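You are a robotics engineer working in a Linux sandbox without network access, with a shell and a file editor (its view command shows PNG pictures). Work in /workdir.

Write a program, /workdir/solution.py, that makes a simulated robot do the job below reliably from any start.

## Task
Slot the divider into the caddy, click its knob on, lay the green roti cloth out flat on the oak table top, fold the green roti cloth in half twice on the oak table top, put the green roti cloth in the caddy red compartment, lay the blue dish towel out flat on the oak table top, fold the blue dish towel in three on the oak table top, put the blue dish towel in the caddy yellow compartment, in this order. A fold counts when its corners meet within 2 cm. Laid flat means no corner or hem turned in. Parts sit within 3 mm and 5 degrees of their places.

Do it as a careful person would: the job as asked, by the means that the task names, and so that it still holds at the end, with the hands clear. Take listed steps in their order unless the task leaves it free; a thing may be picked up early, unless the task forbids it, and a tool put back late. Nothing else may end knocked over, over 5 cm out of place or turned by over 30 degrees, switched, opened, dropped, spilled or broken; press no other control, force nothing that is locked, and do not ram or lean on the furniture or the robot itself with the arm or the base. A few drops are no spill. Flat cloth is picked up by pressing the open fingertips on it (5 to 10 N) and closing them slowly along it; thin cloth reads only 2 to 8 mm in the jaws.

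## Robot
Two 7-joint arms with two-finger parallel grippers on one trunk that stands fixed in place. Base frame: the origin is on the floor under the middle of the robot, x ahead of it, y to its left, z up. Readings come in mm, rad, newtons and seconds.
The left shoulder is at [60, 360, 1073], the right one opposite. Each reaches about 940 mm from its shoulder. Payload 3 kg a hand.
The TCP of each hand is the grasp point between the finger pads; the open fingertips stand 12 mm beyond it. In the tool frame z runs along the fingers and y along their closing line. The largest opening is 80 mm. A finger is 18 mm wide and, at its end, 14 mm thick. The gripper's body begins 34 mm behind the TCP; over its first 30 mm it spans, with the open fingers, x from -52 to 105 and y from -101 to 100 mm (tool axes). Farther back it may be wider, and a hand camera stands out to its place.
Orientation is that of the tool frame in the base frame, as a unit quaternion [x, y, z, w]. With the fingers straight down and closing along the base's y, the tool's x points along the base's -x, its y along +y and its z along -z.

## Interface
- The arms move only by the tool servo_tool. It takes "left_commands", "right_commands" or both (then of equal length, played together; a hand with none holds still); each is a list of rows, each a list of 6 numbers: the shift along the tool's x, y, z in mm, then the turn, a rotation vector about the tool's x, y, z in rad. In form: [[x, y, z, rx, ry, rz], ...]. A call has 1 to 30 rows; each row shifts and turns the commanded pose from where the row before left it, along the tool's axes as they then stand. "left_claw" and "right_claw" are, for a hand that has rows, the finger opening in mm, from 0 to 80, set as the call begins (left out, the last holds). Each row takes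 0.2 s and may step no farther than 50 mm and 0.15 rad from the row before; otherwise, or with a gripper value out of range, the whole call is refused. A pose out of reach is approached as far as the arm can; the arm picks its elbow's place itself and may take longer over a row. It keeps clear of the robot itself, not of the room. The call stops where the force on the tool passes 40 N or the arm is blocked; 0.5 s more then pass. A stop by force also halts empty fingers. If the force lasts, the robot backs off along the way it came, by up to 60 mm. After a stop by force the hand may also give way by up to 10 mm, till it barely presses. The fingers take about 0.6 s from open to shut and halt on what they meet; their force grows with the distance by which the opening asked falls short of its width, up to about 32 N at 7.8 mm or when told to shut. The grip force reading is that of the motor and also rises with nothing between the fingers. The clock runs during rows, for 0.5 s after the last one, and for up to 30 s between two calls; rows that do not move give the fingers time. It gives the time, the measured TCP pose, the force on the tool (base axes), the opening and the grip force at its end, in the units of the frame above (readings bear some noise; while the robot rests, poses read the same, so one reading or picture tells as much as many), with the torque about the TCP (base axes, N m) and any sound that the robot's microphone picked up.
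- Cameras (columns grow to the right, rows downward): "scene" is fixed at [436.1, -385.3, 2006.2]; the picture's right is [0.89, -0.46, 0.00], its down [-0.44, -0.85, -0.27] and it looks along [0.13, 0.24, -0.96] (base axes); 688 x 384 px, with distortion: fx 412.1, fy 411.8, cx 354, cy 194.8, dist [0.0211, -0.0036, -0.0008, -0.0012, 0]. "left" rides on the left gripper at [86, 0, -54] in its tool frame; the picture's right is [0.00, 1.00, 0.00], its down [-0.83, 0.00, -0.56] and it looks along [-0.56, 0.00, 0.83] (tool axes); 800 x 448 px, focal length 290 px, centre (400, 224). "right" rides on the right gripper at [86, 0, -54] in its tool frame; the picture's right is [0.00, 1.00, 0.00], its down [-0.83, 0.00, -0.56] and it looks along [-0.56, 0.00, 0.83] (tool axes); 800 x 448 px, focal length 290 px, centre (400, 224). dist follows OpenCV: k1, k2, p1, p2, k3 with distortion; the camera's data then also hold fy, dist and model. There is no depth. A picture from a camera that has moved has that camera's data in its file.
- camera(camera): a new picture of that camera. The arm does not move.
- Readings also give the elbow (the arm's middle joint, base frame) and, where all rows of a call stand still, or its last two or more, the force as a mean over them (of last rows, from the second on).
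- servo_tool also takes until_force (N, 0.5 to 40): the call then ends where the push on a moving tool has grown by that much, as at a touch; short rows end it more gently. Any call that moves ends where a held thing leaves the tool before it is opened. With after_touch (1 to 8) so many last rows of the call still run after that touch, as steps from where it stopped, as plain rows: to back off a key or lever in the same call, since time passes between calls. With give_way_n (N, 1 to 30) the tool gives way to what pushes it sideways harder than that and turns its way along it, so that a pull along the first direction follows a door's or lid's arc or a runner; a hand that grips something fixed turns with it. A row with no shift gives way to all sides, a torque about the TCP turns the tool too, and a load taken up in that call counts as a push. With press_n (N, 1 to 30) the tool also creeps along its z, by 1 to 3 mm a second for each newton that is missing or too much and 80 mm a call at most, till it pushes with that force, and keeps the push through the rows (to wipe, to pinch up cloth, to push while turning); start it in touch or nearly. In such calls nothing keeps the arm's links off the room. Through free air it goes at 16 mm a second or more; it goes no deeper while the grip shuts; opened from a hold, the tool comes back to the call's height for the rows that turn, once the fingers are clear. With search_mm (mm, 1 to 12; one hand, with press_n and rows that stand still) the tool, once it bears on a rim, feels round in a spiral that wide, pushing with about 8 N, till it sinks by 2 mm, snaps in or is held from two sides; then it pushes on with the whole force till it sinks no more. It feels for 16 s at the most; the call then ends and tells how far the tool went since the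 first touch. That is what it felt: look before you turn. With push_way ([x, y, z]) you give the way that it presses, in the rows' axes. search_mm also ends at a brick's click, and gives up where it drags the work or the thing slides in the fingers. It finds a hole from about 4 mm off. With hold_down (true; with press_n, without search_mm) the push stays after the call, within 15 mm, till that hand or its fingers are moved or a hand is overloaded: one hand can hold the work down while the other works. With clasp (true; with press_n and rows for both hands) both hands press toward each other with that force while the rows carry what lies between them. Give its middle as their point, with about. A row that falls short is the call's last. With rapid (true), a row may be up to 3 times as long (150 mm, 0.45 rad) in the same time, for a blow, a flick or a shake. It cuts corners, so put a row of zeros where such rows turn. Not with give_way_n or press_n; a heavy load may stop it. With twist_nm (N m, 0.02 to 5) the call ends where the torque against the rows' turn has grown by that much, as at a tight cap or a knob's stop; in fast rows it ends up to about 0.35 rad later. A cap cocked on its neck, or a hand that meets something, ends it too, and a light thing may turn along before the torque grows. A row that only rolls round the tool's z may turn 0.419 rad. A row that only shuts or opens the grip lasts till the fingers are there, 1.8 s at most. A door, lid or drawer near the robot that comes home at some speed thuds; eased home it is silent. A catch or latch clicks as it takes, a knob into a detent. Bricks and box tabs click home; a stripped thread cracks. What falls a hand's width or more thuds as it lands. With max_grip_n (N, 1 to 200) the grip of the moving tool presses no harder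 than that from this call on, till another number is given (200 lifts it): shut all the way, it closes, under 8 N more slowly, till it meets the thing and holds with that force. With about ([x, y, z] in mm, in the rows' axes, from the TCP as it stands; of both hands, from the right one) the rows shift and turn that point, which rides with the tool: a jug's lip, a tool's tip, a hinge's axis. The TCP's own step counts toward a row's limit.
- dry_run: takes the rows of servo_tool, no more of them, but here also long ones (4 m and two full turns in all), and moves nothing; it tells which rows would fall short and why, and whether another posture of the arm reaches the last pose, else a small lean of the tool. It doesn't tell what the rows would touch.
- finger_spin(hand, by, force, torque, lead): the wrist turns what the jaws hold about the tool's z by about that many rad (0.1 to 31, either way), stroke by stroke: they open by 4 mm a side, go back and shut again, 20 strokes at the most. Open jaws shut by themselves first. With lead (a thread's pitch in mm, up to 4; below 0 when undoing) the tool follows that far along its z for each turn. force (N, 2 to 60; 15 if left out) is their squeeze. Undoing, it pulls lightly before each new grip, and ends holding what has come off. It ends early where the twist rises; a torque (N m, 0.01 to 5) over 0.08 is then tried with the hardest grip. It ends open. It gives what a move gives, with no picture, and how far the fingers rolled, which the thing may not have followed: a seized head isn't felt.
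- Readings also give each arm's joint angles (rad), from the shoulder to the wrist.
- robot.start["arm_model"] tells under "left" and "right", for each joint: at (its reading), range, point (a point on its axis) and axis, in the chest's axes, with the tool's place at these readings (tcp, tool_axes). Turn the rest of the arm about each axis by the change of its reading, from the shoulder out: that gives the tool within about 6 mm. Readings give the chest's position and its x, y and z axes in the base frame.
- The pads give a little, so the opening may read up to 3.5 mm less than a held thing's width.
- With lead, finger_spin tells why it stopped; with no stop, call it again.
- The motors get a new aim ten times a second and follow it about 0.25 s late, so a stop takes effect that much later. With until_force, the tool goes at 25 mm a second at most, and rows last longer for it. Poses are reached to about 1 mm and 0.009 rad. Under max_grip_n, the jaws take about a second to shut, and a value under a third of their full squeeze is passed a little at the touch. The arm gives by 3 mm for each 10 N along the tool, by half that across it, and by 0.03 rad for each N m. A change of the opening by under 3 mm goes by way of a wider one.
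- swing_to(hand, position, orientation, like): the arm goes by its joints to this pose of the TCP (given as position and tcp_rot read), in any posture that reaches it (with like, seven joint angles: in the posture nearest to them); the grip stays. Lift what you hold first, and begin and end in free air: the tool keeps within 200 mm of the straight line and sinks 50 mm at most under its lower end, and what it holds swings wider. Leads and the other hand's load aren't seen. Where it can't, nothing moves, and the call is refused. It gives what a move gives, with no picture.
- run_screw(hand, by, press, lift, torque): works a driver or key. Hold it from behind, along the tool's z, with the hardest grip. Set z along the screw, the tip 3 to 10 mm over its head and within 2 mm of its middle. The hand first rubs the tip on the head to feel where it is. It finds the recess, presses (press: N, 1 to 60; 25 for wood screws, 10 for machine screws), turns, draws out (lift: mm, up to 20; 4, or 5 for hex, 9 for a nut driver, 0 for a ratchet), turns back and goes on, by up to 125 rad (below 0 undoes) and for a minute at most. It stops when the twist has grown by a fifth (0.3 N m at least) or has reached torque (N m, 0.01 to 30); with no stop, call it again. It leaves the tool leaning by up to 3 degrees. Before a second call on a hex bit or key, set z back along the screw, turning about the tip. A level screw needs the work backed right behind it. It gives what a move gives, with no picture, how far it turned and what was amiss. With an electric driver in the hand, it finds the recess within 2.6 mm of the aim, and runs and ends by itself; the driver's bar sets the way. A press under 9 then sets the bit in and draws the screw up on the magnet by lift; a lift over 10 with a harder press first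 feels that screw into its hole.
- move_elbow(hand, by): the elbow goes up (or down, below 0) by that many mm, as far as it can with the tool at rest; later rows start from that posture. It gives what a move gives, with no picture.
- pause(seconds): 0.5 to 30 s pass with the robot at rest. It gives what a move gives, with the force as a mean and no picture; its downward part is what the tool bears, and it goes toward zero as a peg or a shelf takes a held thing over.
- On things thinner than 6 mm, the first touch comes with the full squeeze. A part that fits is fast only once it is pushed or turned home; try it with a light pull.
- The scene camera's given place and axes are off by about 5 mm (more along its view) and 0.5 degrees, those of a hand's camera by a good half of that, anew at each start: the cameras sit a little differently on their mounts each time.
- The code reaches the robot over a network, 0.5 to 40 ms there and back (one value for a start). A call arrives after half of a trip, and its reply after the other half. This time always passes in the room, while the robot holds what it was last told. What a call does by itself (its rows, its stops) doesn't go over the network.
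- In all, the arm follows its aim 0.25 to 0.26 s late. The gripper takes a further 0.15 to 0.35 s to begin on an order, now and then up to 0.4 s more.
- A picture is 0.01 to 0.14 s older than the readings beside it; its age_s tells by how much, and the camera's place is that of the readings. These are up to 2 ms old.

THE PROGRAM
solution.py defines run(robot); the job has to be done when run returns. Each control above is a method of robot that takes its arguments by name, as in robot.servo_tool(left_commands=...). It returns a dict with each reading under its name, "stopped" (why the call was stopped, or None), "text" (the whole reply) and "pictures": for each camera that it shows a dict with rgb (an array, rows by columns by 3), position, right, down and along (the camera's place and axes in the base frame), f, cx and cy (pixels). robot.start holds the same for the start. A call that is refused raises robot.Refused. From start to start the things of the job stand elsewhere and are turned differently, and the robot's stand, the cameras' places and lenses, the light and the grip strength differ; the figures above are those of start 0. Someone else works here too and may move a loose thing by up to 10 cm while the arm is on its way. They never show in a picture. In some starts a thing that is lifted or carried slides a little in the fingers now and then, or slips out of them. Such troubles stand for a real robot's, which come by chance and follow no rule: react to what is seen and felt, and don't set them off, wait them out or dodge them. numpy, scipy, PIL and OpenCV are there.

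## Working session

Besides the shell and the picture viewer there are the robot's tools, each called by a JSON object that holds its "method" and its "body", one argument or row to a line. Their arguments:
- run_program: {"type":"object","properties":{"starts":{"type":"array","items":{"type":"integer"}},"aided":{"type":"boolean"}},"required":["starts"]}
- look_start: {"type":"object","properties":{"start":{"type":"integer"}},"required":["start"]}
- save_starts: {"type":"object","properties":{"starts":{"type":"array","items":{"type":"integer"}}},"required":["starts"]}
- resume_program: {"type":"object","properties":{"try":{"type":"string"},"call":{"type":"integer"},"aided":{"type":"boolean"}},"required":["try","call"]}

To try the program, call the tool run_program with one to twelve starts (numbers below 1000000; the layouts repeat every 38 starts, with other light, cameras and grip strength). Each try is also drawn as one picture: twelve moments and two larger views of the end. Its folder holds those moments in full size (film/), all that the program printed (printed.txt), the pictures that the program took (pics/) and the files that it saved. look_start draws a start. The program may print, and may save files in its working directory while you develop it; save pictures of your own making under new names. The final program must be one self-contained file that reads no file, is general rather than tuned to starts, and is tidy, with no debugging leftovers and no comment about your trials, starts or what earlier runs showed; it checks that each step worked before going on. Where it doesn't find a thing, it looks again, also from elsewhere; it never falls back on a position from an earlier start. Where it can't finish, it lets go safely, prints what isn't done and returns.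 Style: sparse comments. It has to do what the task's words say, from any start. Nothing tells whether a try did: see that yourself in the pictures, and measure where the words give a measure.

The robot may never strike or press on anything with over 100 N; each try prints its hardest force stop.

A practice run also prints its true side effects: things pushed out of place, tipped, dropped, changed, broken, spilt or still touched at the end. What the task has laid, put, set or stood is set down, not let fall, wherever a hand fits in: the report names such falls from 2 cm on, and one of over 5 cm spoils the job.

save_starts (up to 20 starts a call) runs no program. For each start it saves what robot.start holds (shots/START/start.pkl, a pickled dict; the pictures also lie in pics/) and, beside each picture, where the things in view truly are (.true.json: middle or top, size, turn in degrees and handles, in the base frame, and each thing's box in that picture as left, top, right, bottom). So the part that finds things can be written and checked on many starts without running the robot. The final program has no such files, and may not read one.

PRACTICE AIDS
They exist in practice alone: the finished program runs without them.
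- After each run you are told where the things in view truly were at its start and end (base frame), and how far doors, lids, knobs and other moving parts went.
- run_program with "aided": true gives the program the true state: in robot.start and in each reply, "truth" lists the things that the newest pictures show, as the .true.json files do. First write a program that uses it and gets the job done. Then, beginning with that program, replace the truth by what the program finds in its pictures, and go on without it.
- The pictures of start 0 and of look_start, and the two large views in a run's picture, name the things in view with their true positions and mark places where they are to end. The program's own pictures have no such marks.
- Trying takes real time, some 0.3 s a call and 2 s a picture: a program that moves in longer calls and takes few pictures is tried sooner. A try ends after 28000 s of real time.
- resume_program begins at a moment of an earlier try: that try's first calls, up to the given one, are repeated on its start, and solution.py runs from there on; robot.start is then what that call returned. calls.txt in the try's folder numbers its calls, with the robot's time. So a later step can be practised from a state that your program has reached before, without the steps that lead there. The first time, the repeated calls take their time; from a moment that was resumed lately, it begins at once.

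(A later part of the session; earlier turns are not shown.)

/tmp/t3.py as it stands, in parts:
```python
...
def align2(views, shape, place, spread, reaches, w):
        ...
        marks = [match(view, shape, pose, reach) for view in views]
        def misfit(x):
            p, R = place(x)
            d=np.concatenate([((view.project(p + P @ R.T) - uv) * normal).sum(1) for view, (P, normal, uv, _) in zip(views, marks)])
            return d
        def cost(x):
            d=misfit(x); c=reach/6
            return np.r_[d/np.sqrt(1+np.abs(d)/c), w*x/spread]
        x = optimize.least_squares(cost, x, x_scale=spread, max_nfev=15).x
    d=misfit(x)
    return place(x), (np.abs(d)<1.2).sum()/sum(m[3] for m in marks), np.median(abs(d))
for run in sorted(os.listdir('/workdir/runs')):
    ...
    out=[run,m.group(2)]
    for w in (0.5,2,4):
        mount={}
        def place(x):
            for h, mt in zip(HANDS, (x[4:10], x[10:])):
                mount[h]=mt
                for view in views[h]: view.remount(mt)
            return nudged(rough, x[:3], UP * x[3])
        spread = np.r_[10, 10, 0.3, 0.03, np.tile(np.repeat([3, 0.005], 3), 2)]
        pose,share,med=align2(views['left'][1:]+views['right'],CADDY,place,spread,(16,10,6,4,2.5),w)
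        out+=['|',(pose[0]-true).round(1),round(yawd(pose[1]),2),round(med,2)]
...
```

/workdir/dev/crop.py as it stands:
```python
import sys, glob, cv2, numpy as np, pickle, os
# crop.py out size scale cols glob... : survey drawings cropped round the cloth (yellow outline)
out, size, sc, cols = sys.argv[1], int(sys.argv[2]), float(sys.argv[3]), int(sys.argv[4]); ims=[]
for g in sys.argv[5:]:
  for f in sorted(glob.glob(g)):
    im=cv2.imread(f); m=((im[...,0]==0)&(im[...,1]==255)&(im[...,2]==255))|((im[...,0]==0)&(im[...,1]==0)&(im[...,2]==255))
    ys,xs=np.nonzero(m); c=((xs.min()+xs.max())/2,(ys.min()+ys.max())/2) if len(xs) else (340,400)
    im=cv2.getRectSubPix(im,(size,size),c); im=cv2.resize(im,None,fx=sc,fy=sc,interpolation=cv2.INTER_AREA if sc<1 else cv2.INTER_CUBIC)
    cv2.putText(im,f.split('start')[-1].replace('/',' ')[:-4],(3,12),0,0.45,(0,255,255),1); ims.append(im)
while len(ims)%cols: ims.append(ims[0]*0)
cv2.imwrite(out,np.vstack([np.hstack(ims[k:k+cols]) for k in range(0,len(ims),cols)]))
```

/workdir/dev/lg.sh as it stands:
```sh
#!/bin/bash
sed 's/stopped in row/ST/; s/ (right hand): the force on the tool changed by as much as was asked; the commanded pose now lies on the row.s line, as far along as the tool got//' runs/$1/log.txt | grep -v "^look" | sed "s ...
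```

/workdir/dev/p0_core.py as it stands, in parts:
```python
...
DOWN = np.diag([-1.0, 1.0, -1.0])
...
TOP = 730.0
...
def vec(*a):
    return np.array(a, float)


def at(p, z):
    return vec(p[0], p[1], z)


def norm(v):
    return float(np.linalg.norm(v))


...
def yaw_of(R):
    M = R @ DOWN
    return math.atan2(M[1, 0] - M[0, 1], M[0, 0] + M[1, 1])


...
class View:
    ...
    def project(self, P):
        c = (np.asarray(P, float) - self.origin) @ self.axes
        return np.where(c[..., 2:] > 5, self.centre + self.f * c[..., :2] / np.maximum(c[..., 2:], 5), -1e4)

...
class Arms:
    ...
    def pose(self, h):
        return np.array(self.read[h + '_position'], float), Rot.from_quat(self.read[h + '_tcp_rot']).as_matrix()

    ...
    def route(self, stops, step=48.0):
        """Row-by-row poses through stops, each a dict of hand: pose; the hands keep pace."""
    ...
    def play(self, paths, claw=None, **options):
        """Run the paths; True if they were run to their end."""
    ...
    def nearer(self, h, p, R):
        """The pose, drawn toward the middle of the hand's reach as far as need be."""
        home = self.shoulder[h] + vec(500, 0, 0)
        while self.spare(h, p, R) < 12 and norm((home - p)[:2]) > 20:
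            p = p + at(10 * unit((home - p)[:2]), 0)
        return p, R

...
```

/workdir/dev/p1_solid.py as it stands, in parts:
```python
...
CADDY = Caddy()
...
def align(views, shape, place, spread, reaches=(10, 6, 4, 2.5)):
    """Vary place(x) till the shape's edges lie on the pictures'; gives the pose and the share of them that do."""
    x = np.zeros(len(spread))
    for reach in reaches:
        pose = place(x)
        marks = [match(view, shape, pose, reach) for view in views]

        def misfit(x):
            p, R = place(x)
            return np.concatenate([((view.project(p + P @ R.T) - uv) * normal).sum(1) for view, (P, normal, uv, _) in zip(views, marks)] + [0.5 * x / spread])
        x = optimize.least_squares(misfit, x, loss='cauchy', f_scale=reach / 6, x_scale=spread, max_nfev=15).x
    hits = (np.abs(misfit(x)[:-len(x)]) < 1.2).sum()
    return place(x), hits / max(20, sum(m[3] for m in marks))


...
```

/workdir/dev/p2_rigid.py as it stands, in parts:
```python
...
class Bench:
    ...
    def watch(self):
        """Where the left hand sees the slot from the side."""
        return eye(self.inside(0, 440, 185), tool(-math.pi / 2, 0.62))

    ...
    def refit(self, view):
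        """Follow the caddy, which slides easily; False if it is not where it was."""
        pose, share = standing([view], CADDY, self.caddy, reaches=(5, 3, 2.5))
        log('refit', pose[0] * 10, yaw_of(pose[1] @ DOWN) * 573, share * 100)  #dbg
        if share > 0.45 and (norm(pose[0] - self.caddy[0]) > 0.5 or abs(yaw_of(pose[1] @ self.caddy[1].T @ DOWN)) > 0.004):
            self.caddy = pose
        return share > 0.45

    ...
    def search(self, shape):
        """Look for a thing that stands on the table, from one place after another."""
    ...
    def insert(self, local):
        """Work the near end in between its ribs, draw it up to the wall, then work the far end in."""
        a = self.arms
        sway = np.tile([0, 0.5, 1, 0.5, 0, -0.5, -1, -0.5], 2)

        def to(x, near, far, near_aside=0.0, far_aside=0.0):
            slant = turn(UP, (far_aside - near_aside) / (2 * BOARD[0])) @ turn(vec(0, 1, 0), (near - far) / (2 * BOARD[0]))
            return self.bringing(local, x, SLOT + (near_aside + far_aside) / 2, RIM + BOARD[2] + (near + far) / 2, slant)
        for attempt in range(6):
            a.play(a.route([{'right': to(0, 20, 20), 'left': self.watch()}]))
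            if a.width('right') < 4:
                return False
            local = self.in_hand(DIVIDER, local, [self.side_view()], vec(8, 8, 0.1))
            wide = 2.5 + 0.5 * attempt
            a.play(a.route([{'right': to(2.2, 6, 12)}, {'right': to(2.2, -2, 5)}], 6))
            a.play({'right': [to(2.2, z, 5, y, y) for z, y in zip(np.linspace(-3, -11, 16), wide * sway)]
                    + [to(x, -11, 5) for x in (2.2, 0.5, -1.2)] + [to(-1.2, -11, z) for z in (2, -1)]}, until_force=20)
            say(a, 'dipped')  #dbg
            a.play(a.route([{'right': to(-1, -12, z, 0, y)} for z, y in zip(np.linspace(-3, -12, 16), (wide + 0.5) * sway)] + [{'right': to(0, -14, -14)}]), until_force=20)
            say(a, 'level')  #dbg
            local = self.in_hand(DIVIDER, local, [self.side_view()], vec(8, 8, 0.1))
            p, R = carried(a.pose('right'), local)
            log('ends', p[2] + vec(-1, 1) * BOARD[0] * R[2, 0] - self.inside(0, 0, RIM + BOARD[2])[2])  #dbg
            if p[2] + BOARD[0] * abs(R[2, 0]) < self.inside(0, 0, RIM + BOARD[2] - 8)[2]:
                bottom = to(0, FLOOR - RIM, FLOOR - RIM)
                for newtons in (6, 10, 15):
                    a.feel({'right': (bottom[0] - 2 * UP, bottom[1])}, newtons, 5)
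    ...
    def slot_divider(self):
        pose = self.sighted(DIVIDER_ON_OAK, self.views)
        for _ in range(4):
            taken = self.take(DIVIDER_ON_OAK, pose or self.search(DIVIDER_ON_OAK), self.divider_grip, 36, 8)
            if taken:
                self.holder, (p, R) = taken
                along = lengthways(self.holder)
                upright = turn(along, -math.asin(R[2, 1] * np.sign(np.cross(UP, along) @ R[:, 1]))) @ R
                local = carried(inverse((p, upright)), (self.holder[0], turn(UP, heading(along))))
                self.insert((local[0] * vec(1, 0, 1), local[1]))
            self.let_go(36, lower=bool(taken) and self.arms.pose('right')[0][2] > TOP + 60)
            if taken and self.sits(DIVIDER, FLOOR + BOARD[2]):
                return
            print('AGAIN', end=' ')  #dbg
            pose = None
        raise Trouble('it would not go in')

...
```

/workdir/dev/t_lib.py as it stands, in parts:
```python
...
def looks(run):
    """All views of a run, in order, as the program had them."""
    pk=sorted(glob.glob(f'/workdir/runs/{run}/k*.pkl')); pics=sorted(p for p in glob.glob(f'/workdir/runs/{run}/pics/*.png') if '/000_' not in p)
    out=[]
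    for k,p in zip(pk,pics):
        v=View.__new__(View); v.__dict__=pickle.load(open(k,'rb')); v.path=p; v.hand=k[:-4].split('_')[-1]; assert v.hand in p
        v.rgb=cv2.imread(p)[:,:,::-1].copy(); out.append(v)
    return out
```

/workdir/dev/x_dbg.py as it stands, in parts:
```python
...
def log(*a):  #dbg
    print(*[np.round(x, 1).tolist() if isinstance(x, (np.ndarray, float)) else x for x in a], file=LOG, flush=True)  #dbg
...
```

```bash
cd /workdir; python - <<'E'
s=open('dev/p1_solid.py').read()
old=s[s.index("        def misfit(x):\n            p, R = place(x)"):s.index("    return place(x), hits")]
new='''        def misfit(x):
            p, R = place(x)
            return np.concatenate([((view.project(p + P @ R.T) - uv) * normal).sum(1) for view, (P, normal, uv, _) in zip(views, marks)])

        def cost(x):
            d = misfit(x) * 6 / reach
            return np.r_[np.sign(d) * np.sqrt(np.log1p(d * d)) * reach / 6, 0.5 * x / spread]
        x = optimize.least_squares(cost, x, x_scale=spread, max_nfev=15).x
    hits = (np.abs(misfit(x)) < 1.2).sum()
'''
open('dev/p1_solid.py','w').write(s.replace(old,new))
s=open('dev/p2_rigid.py').read()
s=s.replace("spread = np.r_[10, 10, 0.3, 0.03, np.tile(np.repeat([3, 0.005], 3), 2)]","spread = np.r_[10, 10, 0.1, 0.01, np.tile(np.repeat([0.6, 0.001], 3), 2)]")
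s=s.replace("norm(pose[0] - self.caddy[0]) > 0.5 or abs(yaw_of(pose[1] @ self.caddy[1].T @ DOWN)) > 0.004","norm(pose[0] - self.caddy[0]) > 1.2 or abs(yaw_of(pose[1] @ self.caddy[1].T @ DOWN)) > 0.008")
s=s.replace("""                self.insert((local[0] * vec(1, 0, 1), local[1]))
""","""                self.arms.play(self.arms.route([{'right': self.arms.nearer('right', at(self.arms.aim['right'][0], TOP + 150), upright)}]))
                self.insert((local[0] * vec(1, 0, 1), local[1]))
""")
s=s.replace("""        for attempt in range(6):
            a.play(a.route([{'right': to(0, 20, 20), 'left': self.watch()}]))
""","""        a.play(a.route([{'right': to(0, 55, 55), 'left': self.watch()}]))
        for attempt, bias in enumerate((0, 0, 4, -4, 7, -7)):
            a.play(a.route([{'right': to(0, 20, 20)}]))
""")
s=s.replace("to(-1, -12, z, 0, y) for z, y in zip(np.linspace(-3, -12, 16), (wide + 0.5) * sway)]","to(-1, -12, z, 0, y) for z, y in zip(np.linspace(-3, -12, 16), bias + (wide + 0.5) * sway)]")
open('dev/p2_rigid.py','w').write(s)
s=open('/tmp/t3.py').read()
s=s.replace("for w in (0.5,2,4):","for w in (4,6):").replace("spread = np.r_[10, 10, 0.3, 0.03, np.tile(np.repeat([3, 0.005], 3), 2)]","spread = np.r_[10, 10, 0.1, 0.01, np.tile(np.repeat([3/w, 0.005/w], 3), 2)]").replace("pose,share,med=align2(views['left'][1:]+views['right'],CADDY,place,spread,(16,10,6,4,2.5),w)","pose,med=align(views['left'][1:]+views['right'],CADDY,place,spread,(16,10,6,4,2.5))")
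open('/tmp/t3b.py','w').write(s)
E
grep -n "bias" dev/p2_rigid.py | cut -c1-120; python /tmp/t3b.py; python dev/crop.py view/a.png 300 1.0 6 'runs/018*/s*quarter.png' 'runs/018*/s*stowed.png' 'runs/018*/s*thirds.png'
```

```text
219:        for attempt, bias in enumerate((0, 0, 4, -4, 7, -7)):
017_start11 -2.8 | [ 0.5  0.6 -0.1] -0.15 0.98 | [ 0.5  0.6 -0.1] -0.09 0.98
017_start60 -0.7 | [-0.3  0.1  0.1] -0.03 0.98 | [-0.2  0.1  0.1] -0.03 0.98
017_start64 -0.0 | [ 0.2  0.3 -0.1] -0.05 0.99 | [ 0.2  0.3 -0. ] -0.07 0.99
017_start69 -5.0 | [-0.5 -0.9 -0.5] -0.33 0.98 | [-0.5 -0.8 -0.5] -0.27 0.97
017_start7 -1.7 | [ 0.6  0.  -0. ] 0.07 0.99 | [0.6 0.  0.1] 0.12 0.99
018_start11 -2.1 | [ 0.4  0.5 -0. ] -0.11 0.95 | [ 0.5  0.5 -0. ] -0.07 0.95
018_start18 -9.3 | [ 0.2 -0.3 -0.1] -0.22 0.96 | [ 0.1 -0.2 -0.1] -0.01 0.95
018_start26 -0.2 | [-0.5  0.5 -0.1] 0.04 0.99 | [-0.5  0.5 -0.1] 0.06 0.99
018_start28 -0.3 | [ 0.1 -0.1  0. ] 0.14 0.99 | [ 0.  -0.1 -0. ] 0.19 0.99
018_start29 -1.8 | [ 0.8  0.  -0.1] -0.04 0.99 | [ 0.8  0.  -0.3] 0.02 0.99
018_start3 1.8 | [-0.4  0.5  0. ] 0.11 0.97 | [-0.4  0.5  0.1] 0.07 0.97
018_start4 0.3 | [-0.4  0.1  0.4] 0.13 0.99 | [-0.4  0.1  0.4] 0.13 0.99
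018_start9 -0.9 | [ 0.4 -0.1  0.2] -0.12 0.98 | [ 0.4 -0.1  0.2] -0.14 0.98
```

View /workdir/view/a.png

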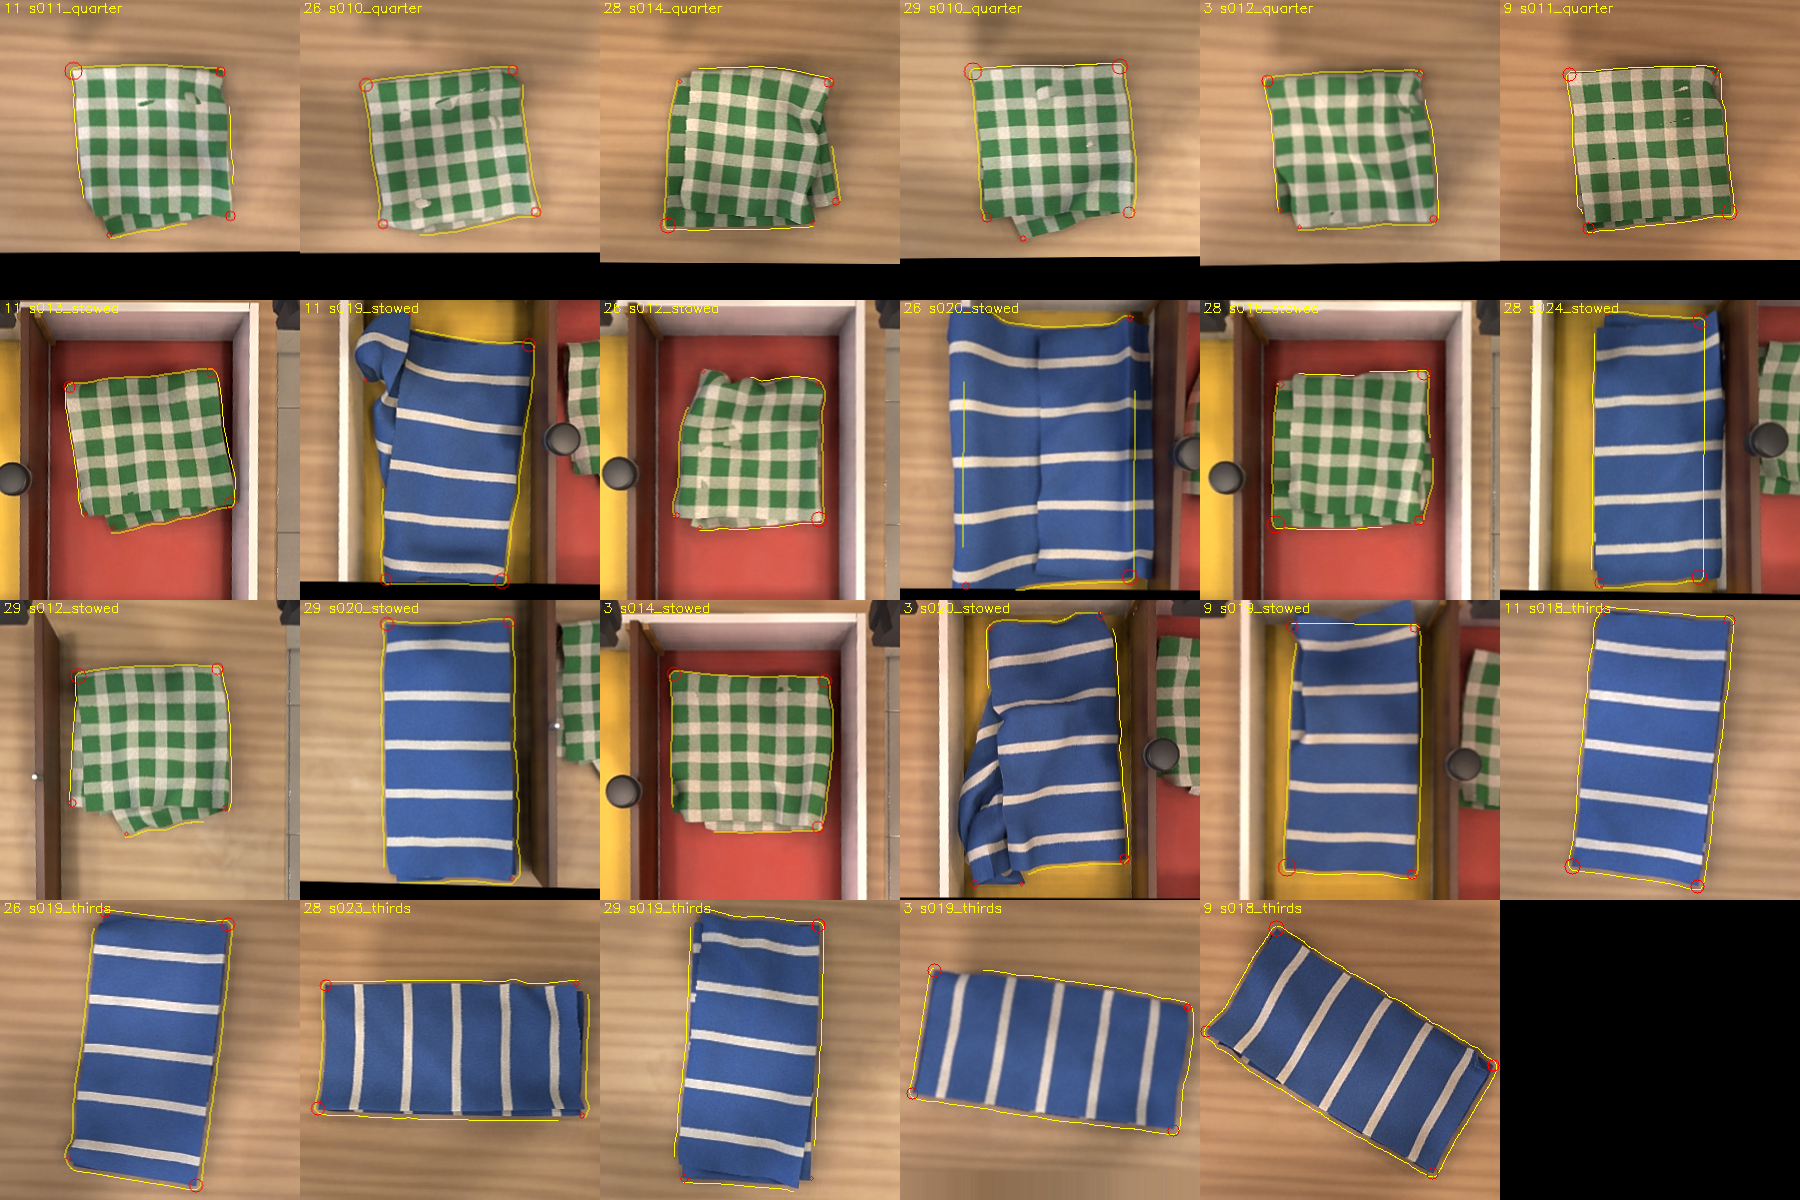

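```bash
cd /workdir; sed -i "s/to(-1, -12, z, 0, y) for z, y in zip(np.linspace(-3, -12, 16), (wide + 0.5) \* sway)/to(-1, -12, z, 0, y) for z, y in zip(np.linspace(-3, -12, 16), bias + (wide + 0.5) * sway)/; s/{'right': to(-1, -12, z, 0, y)} for z, y in zip(np.linspace(-3, -12, 16), (wide + 0.5) \* sway)/{'right': to(-1, -12, z, 0, y)} for z, y in zip(np.linspace(-3, -12, 16), bias + (wide + 0.5) * sway)/" dev/p2_rigid.py; grep -c bias dev/p2_rigid.py
cat > dev/after.py <<'E'
import sys,glob,re,cv2,numpy as np
# after.py out regex offsets(comma; 1 = first look after the line, -1 = last before) crop scale cols runs...
out,rx,offs,crop,sc,cols=sys.argv[1:7]; crop=list(map(int,crop.split(','))); ims=[]
for run in sys.argv[7:]:
    pics=sorted((p for p in glob.glob(f'{run}/pics/*.png') if '/000_' not in p),key=lambda p:int(p.split('/')[-1].split('_')[0]))
    n=0
    for l in open(run+'/log.txt'):
        if l.startswith('look '): n=int(l.split()[1])
        elif re.search(rx,l):
            for o in map(int,offs.split(',')):
                k=n+o-1 if o>0 else n+o
                im=cv2.imread(pics[k])[crop[1]:crop[3],crop[0]:crop[2]]
                im=np.clip(im*(200/np.percentile(im,98)),0,255).astype(np.uint8)
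                im=cv2.resize(im,None,fx=float(sc),fy=float(sc),interpolation=cv2.INTER_AREA if float(sc)<1 else cv2.INTER_CUBIC)
                cv2.putText(im,run.split('start')[1]+' '+pics[k].split('/')[-1][:-4]+' '+l.strip()[:28],(3,12),0,0.45,(0,255,255),1); ims.append(im)
cols=int(cols)
while len(ims)%cols: ims.append(ims[0]*0)
cv2.imwrite(out,np.vstack([np.hstack(ims[k:k+cols]) for k in range(0,len(ims),cols)]))
E
python dev/after.py view/a.png '^widths 76' 1,2 0,190,800,420 1.1 2 runs/018_start{11,26,29,3,9,28}
```

```text
2
```

View /workdir/view/a.png

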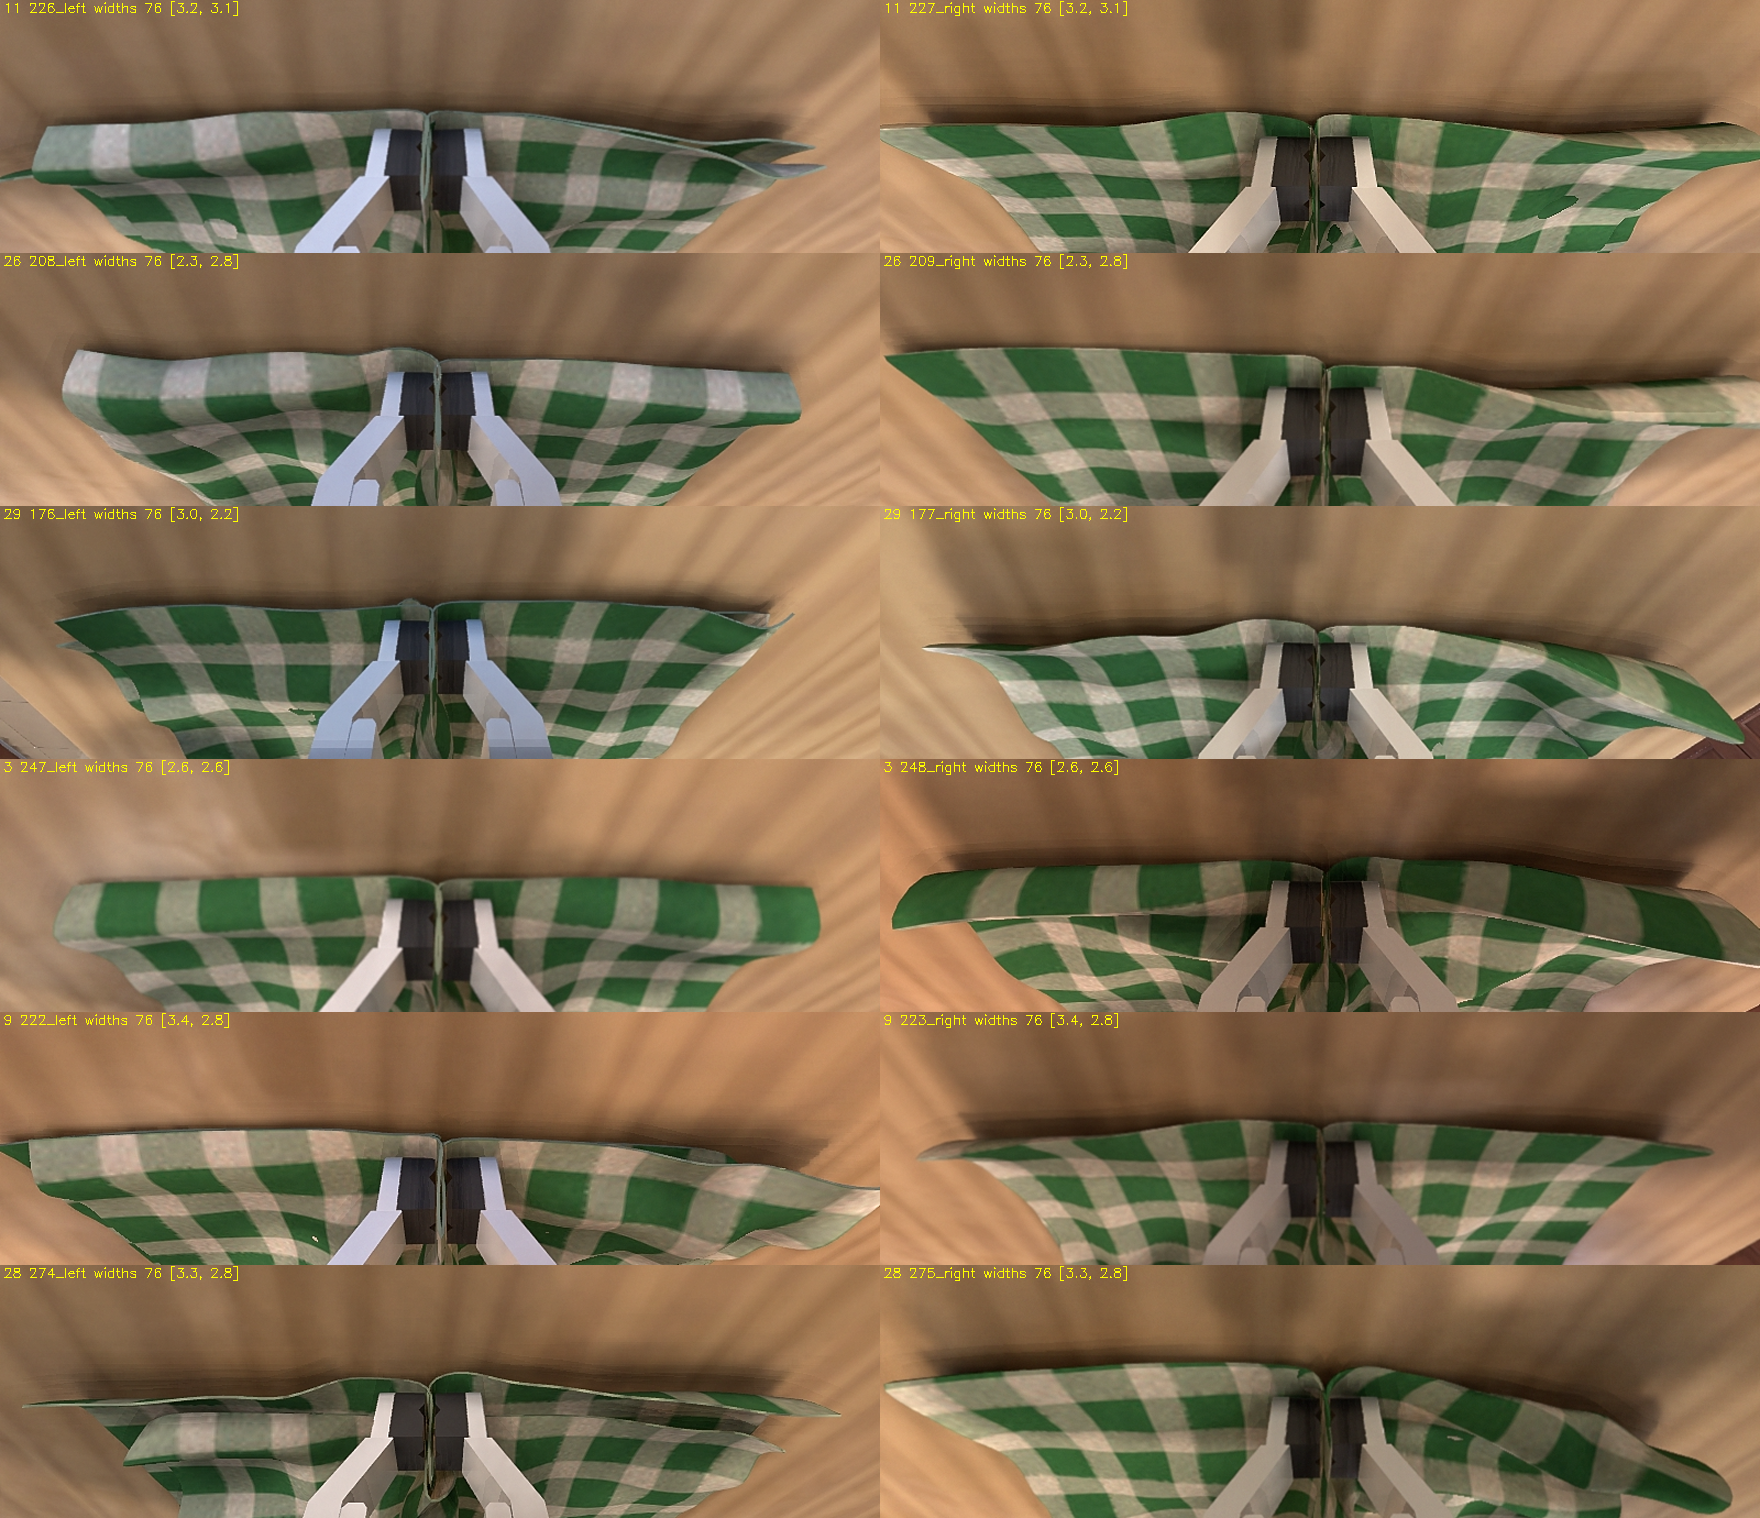

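```bash
cd /workdir; python dev/after.py view/a.png '^widths 76' -2 0,60,800,330 1.15 2 runs/018_start{11,26,29,3,9,28}; python dev/after.py view/b.png '^widths 50' 1,2 0,190,800,420 0.8 2 runs/018_start{11,26,29,3,9,28}; python - <<'E'
import cv2,numpy as np
b=cv2.imread('/workdir/view/b.png'); h=b.shape[0]//12
cv2.imwrite('/workdir/view/b.png',np.vstack([b[k*h:(k+1)*h] for k in range(0,12,2)]))
E
```

```text
(no output)
```

View /workdir/view/a.png

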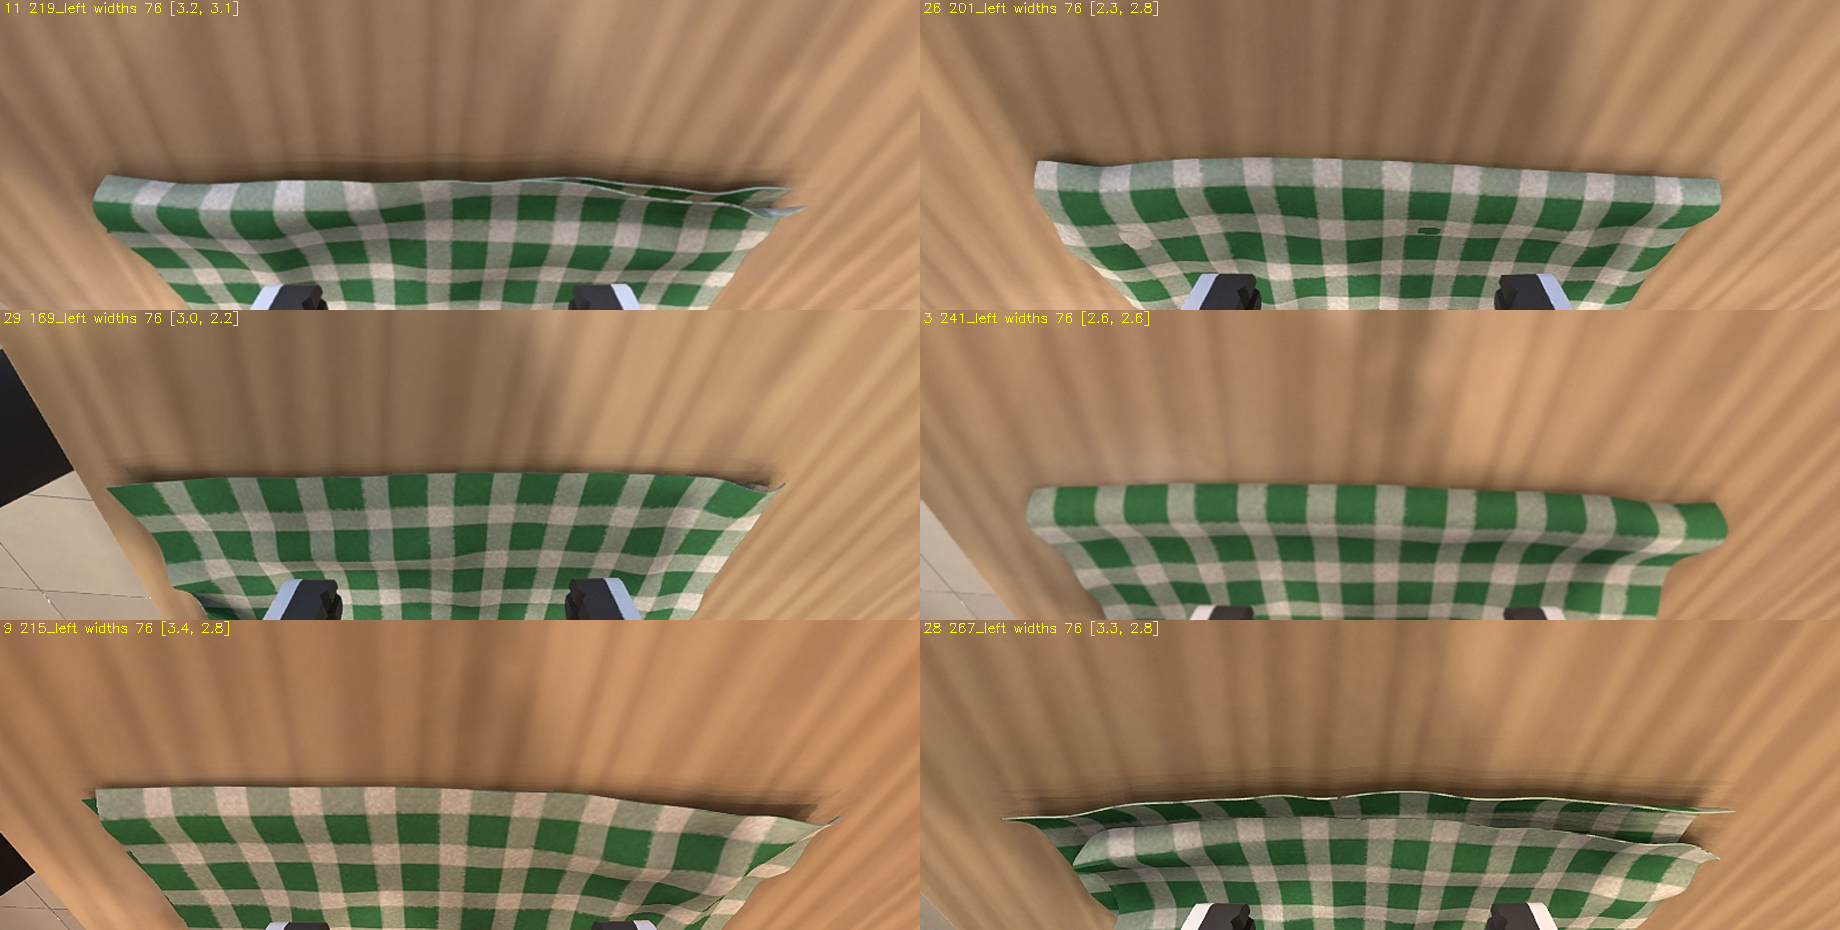

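View /workdir/view/b.png

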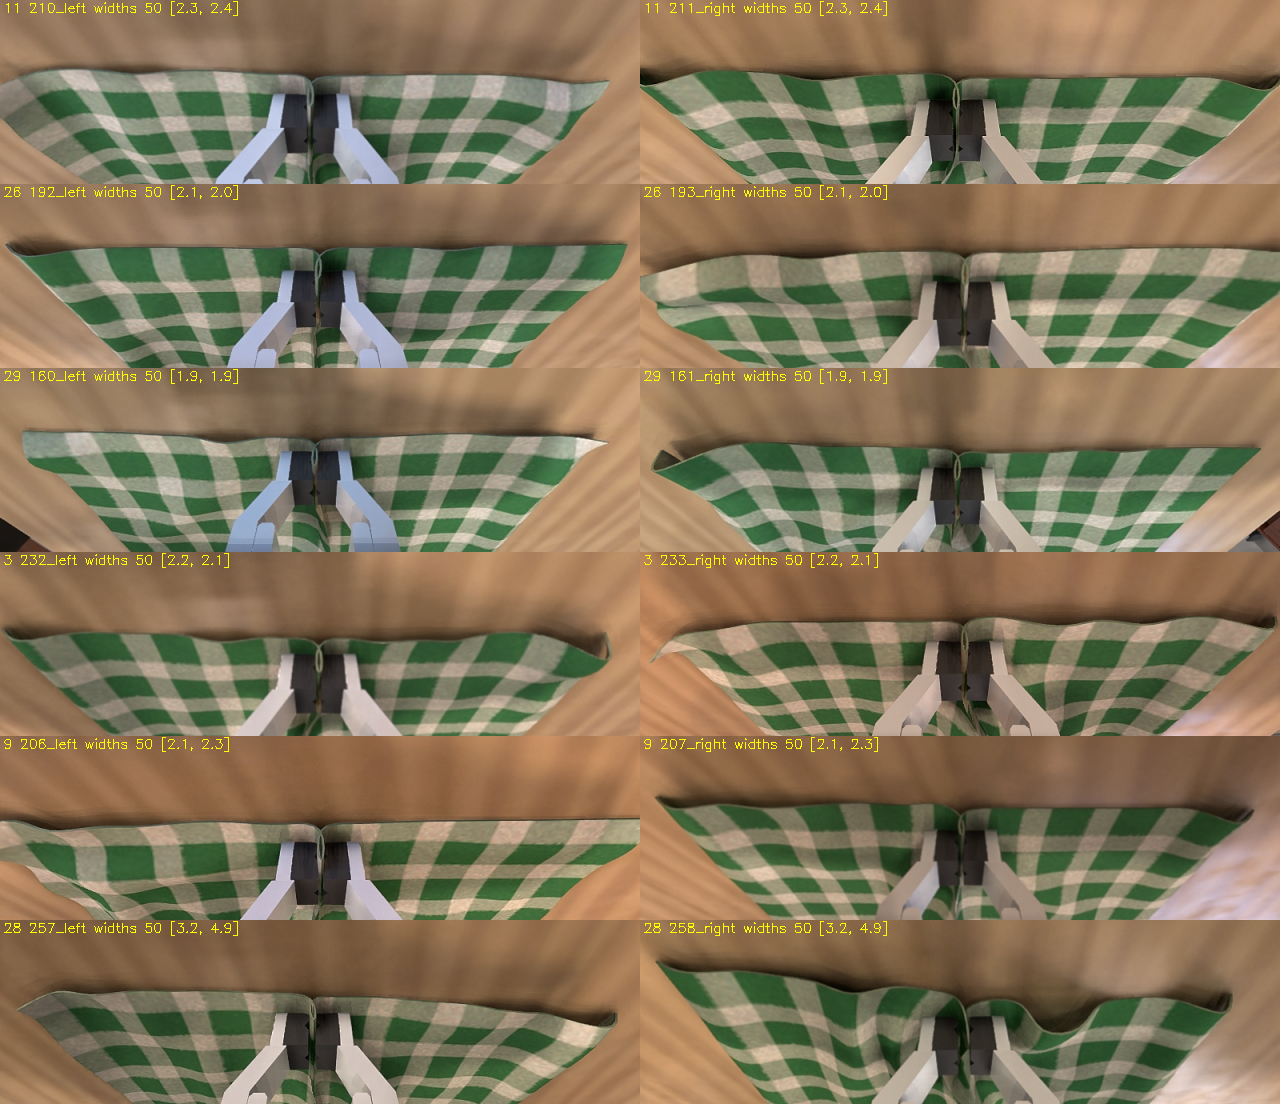

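```bash
cd /workdir; python dev/after.py view/a.png '^widths 50' -2,-1 0,100,800,330 1.1 2 runs/018_start{11,26,29,3,9}; python - <<'E'
import cv2,numpy as np
b=cv2.imread('/workdir/view/a.png'); h=b.shape[0]//10
cv2.imwrite('/workdir/view/a.png',np.vstack([b[k*h:(k+1)*h] for k in (0,2,4,6,1,3)]))
E
for s in 11 26 29 3; do grep "^spread\|^drape" runs/018_start$s/log.txt | tr '\n' ';' | cut -c1-420; echo; done
```

```text
spread 1 220.6 239.5;spread 1 260.6 289.5;spread -1 241.2 260.8;spread 1 227.5 240.3;spread -1 246.0 254.9;drape [586.6, 50.8] 85.1 257.1 0;drape [588.8, -5.9] 93.7 116.0 0;spread -1 228.5 248.0;spread 1 336.6 347.8;drape [590.9, 169.6] -6.2 221.2 0;

spread 1 144.0 163.7;spread -1 215.4 222.0;spread -1 239.1 245.5;spread 1 239.9 250.7;spread -1 237.8 239.4;drape [591.7, 90.2] 83.7 252.7 0;drape [583.6, 42.3] 95.5 116.0 0;spread -1 278.1 292.9;spread 1 336.1 354.7;drape [607.0, 216.5] -7.0 214.8 0;drape [583.4, 6.8] 172.9 222.3 0;

spread 1 248.9 262.6;spread 1 148.3 165.8;spread -1 277.2 322.9;spread 1 227.9 260.5;drape [615.8, 154.6] 86.4 253.3 0;drape [608.2, 92.8] 96.5 116.0 0;spread 1 372.9 429.9;spread -1 341.5 379.0;spread 1 335.1 349.5;drape [633.6, 257.1] -5.4 217.5 0;

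spread -1 260.2 299.2;spread 1 243.5 251.5;spread 1 237.1 312.3;spread 1 234.6 237.1;spread -1 245.7 266.3;drape [586.4, 111.0] 83.2 256.4 0;drape [586.1, 49.8] 96.0 116.0 0;spread -1 337.3 378.7;spread 1 200.4 205.7;drape [681.7, 91.9] 80.9 220.6 0;
```

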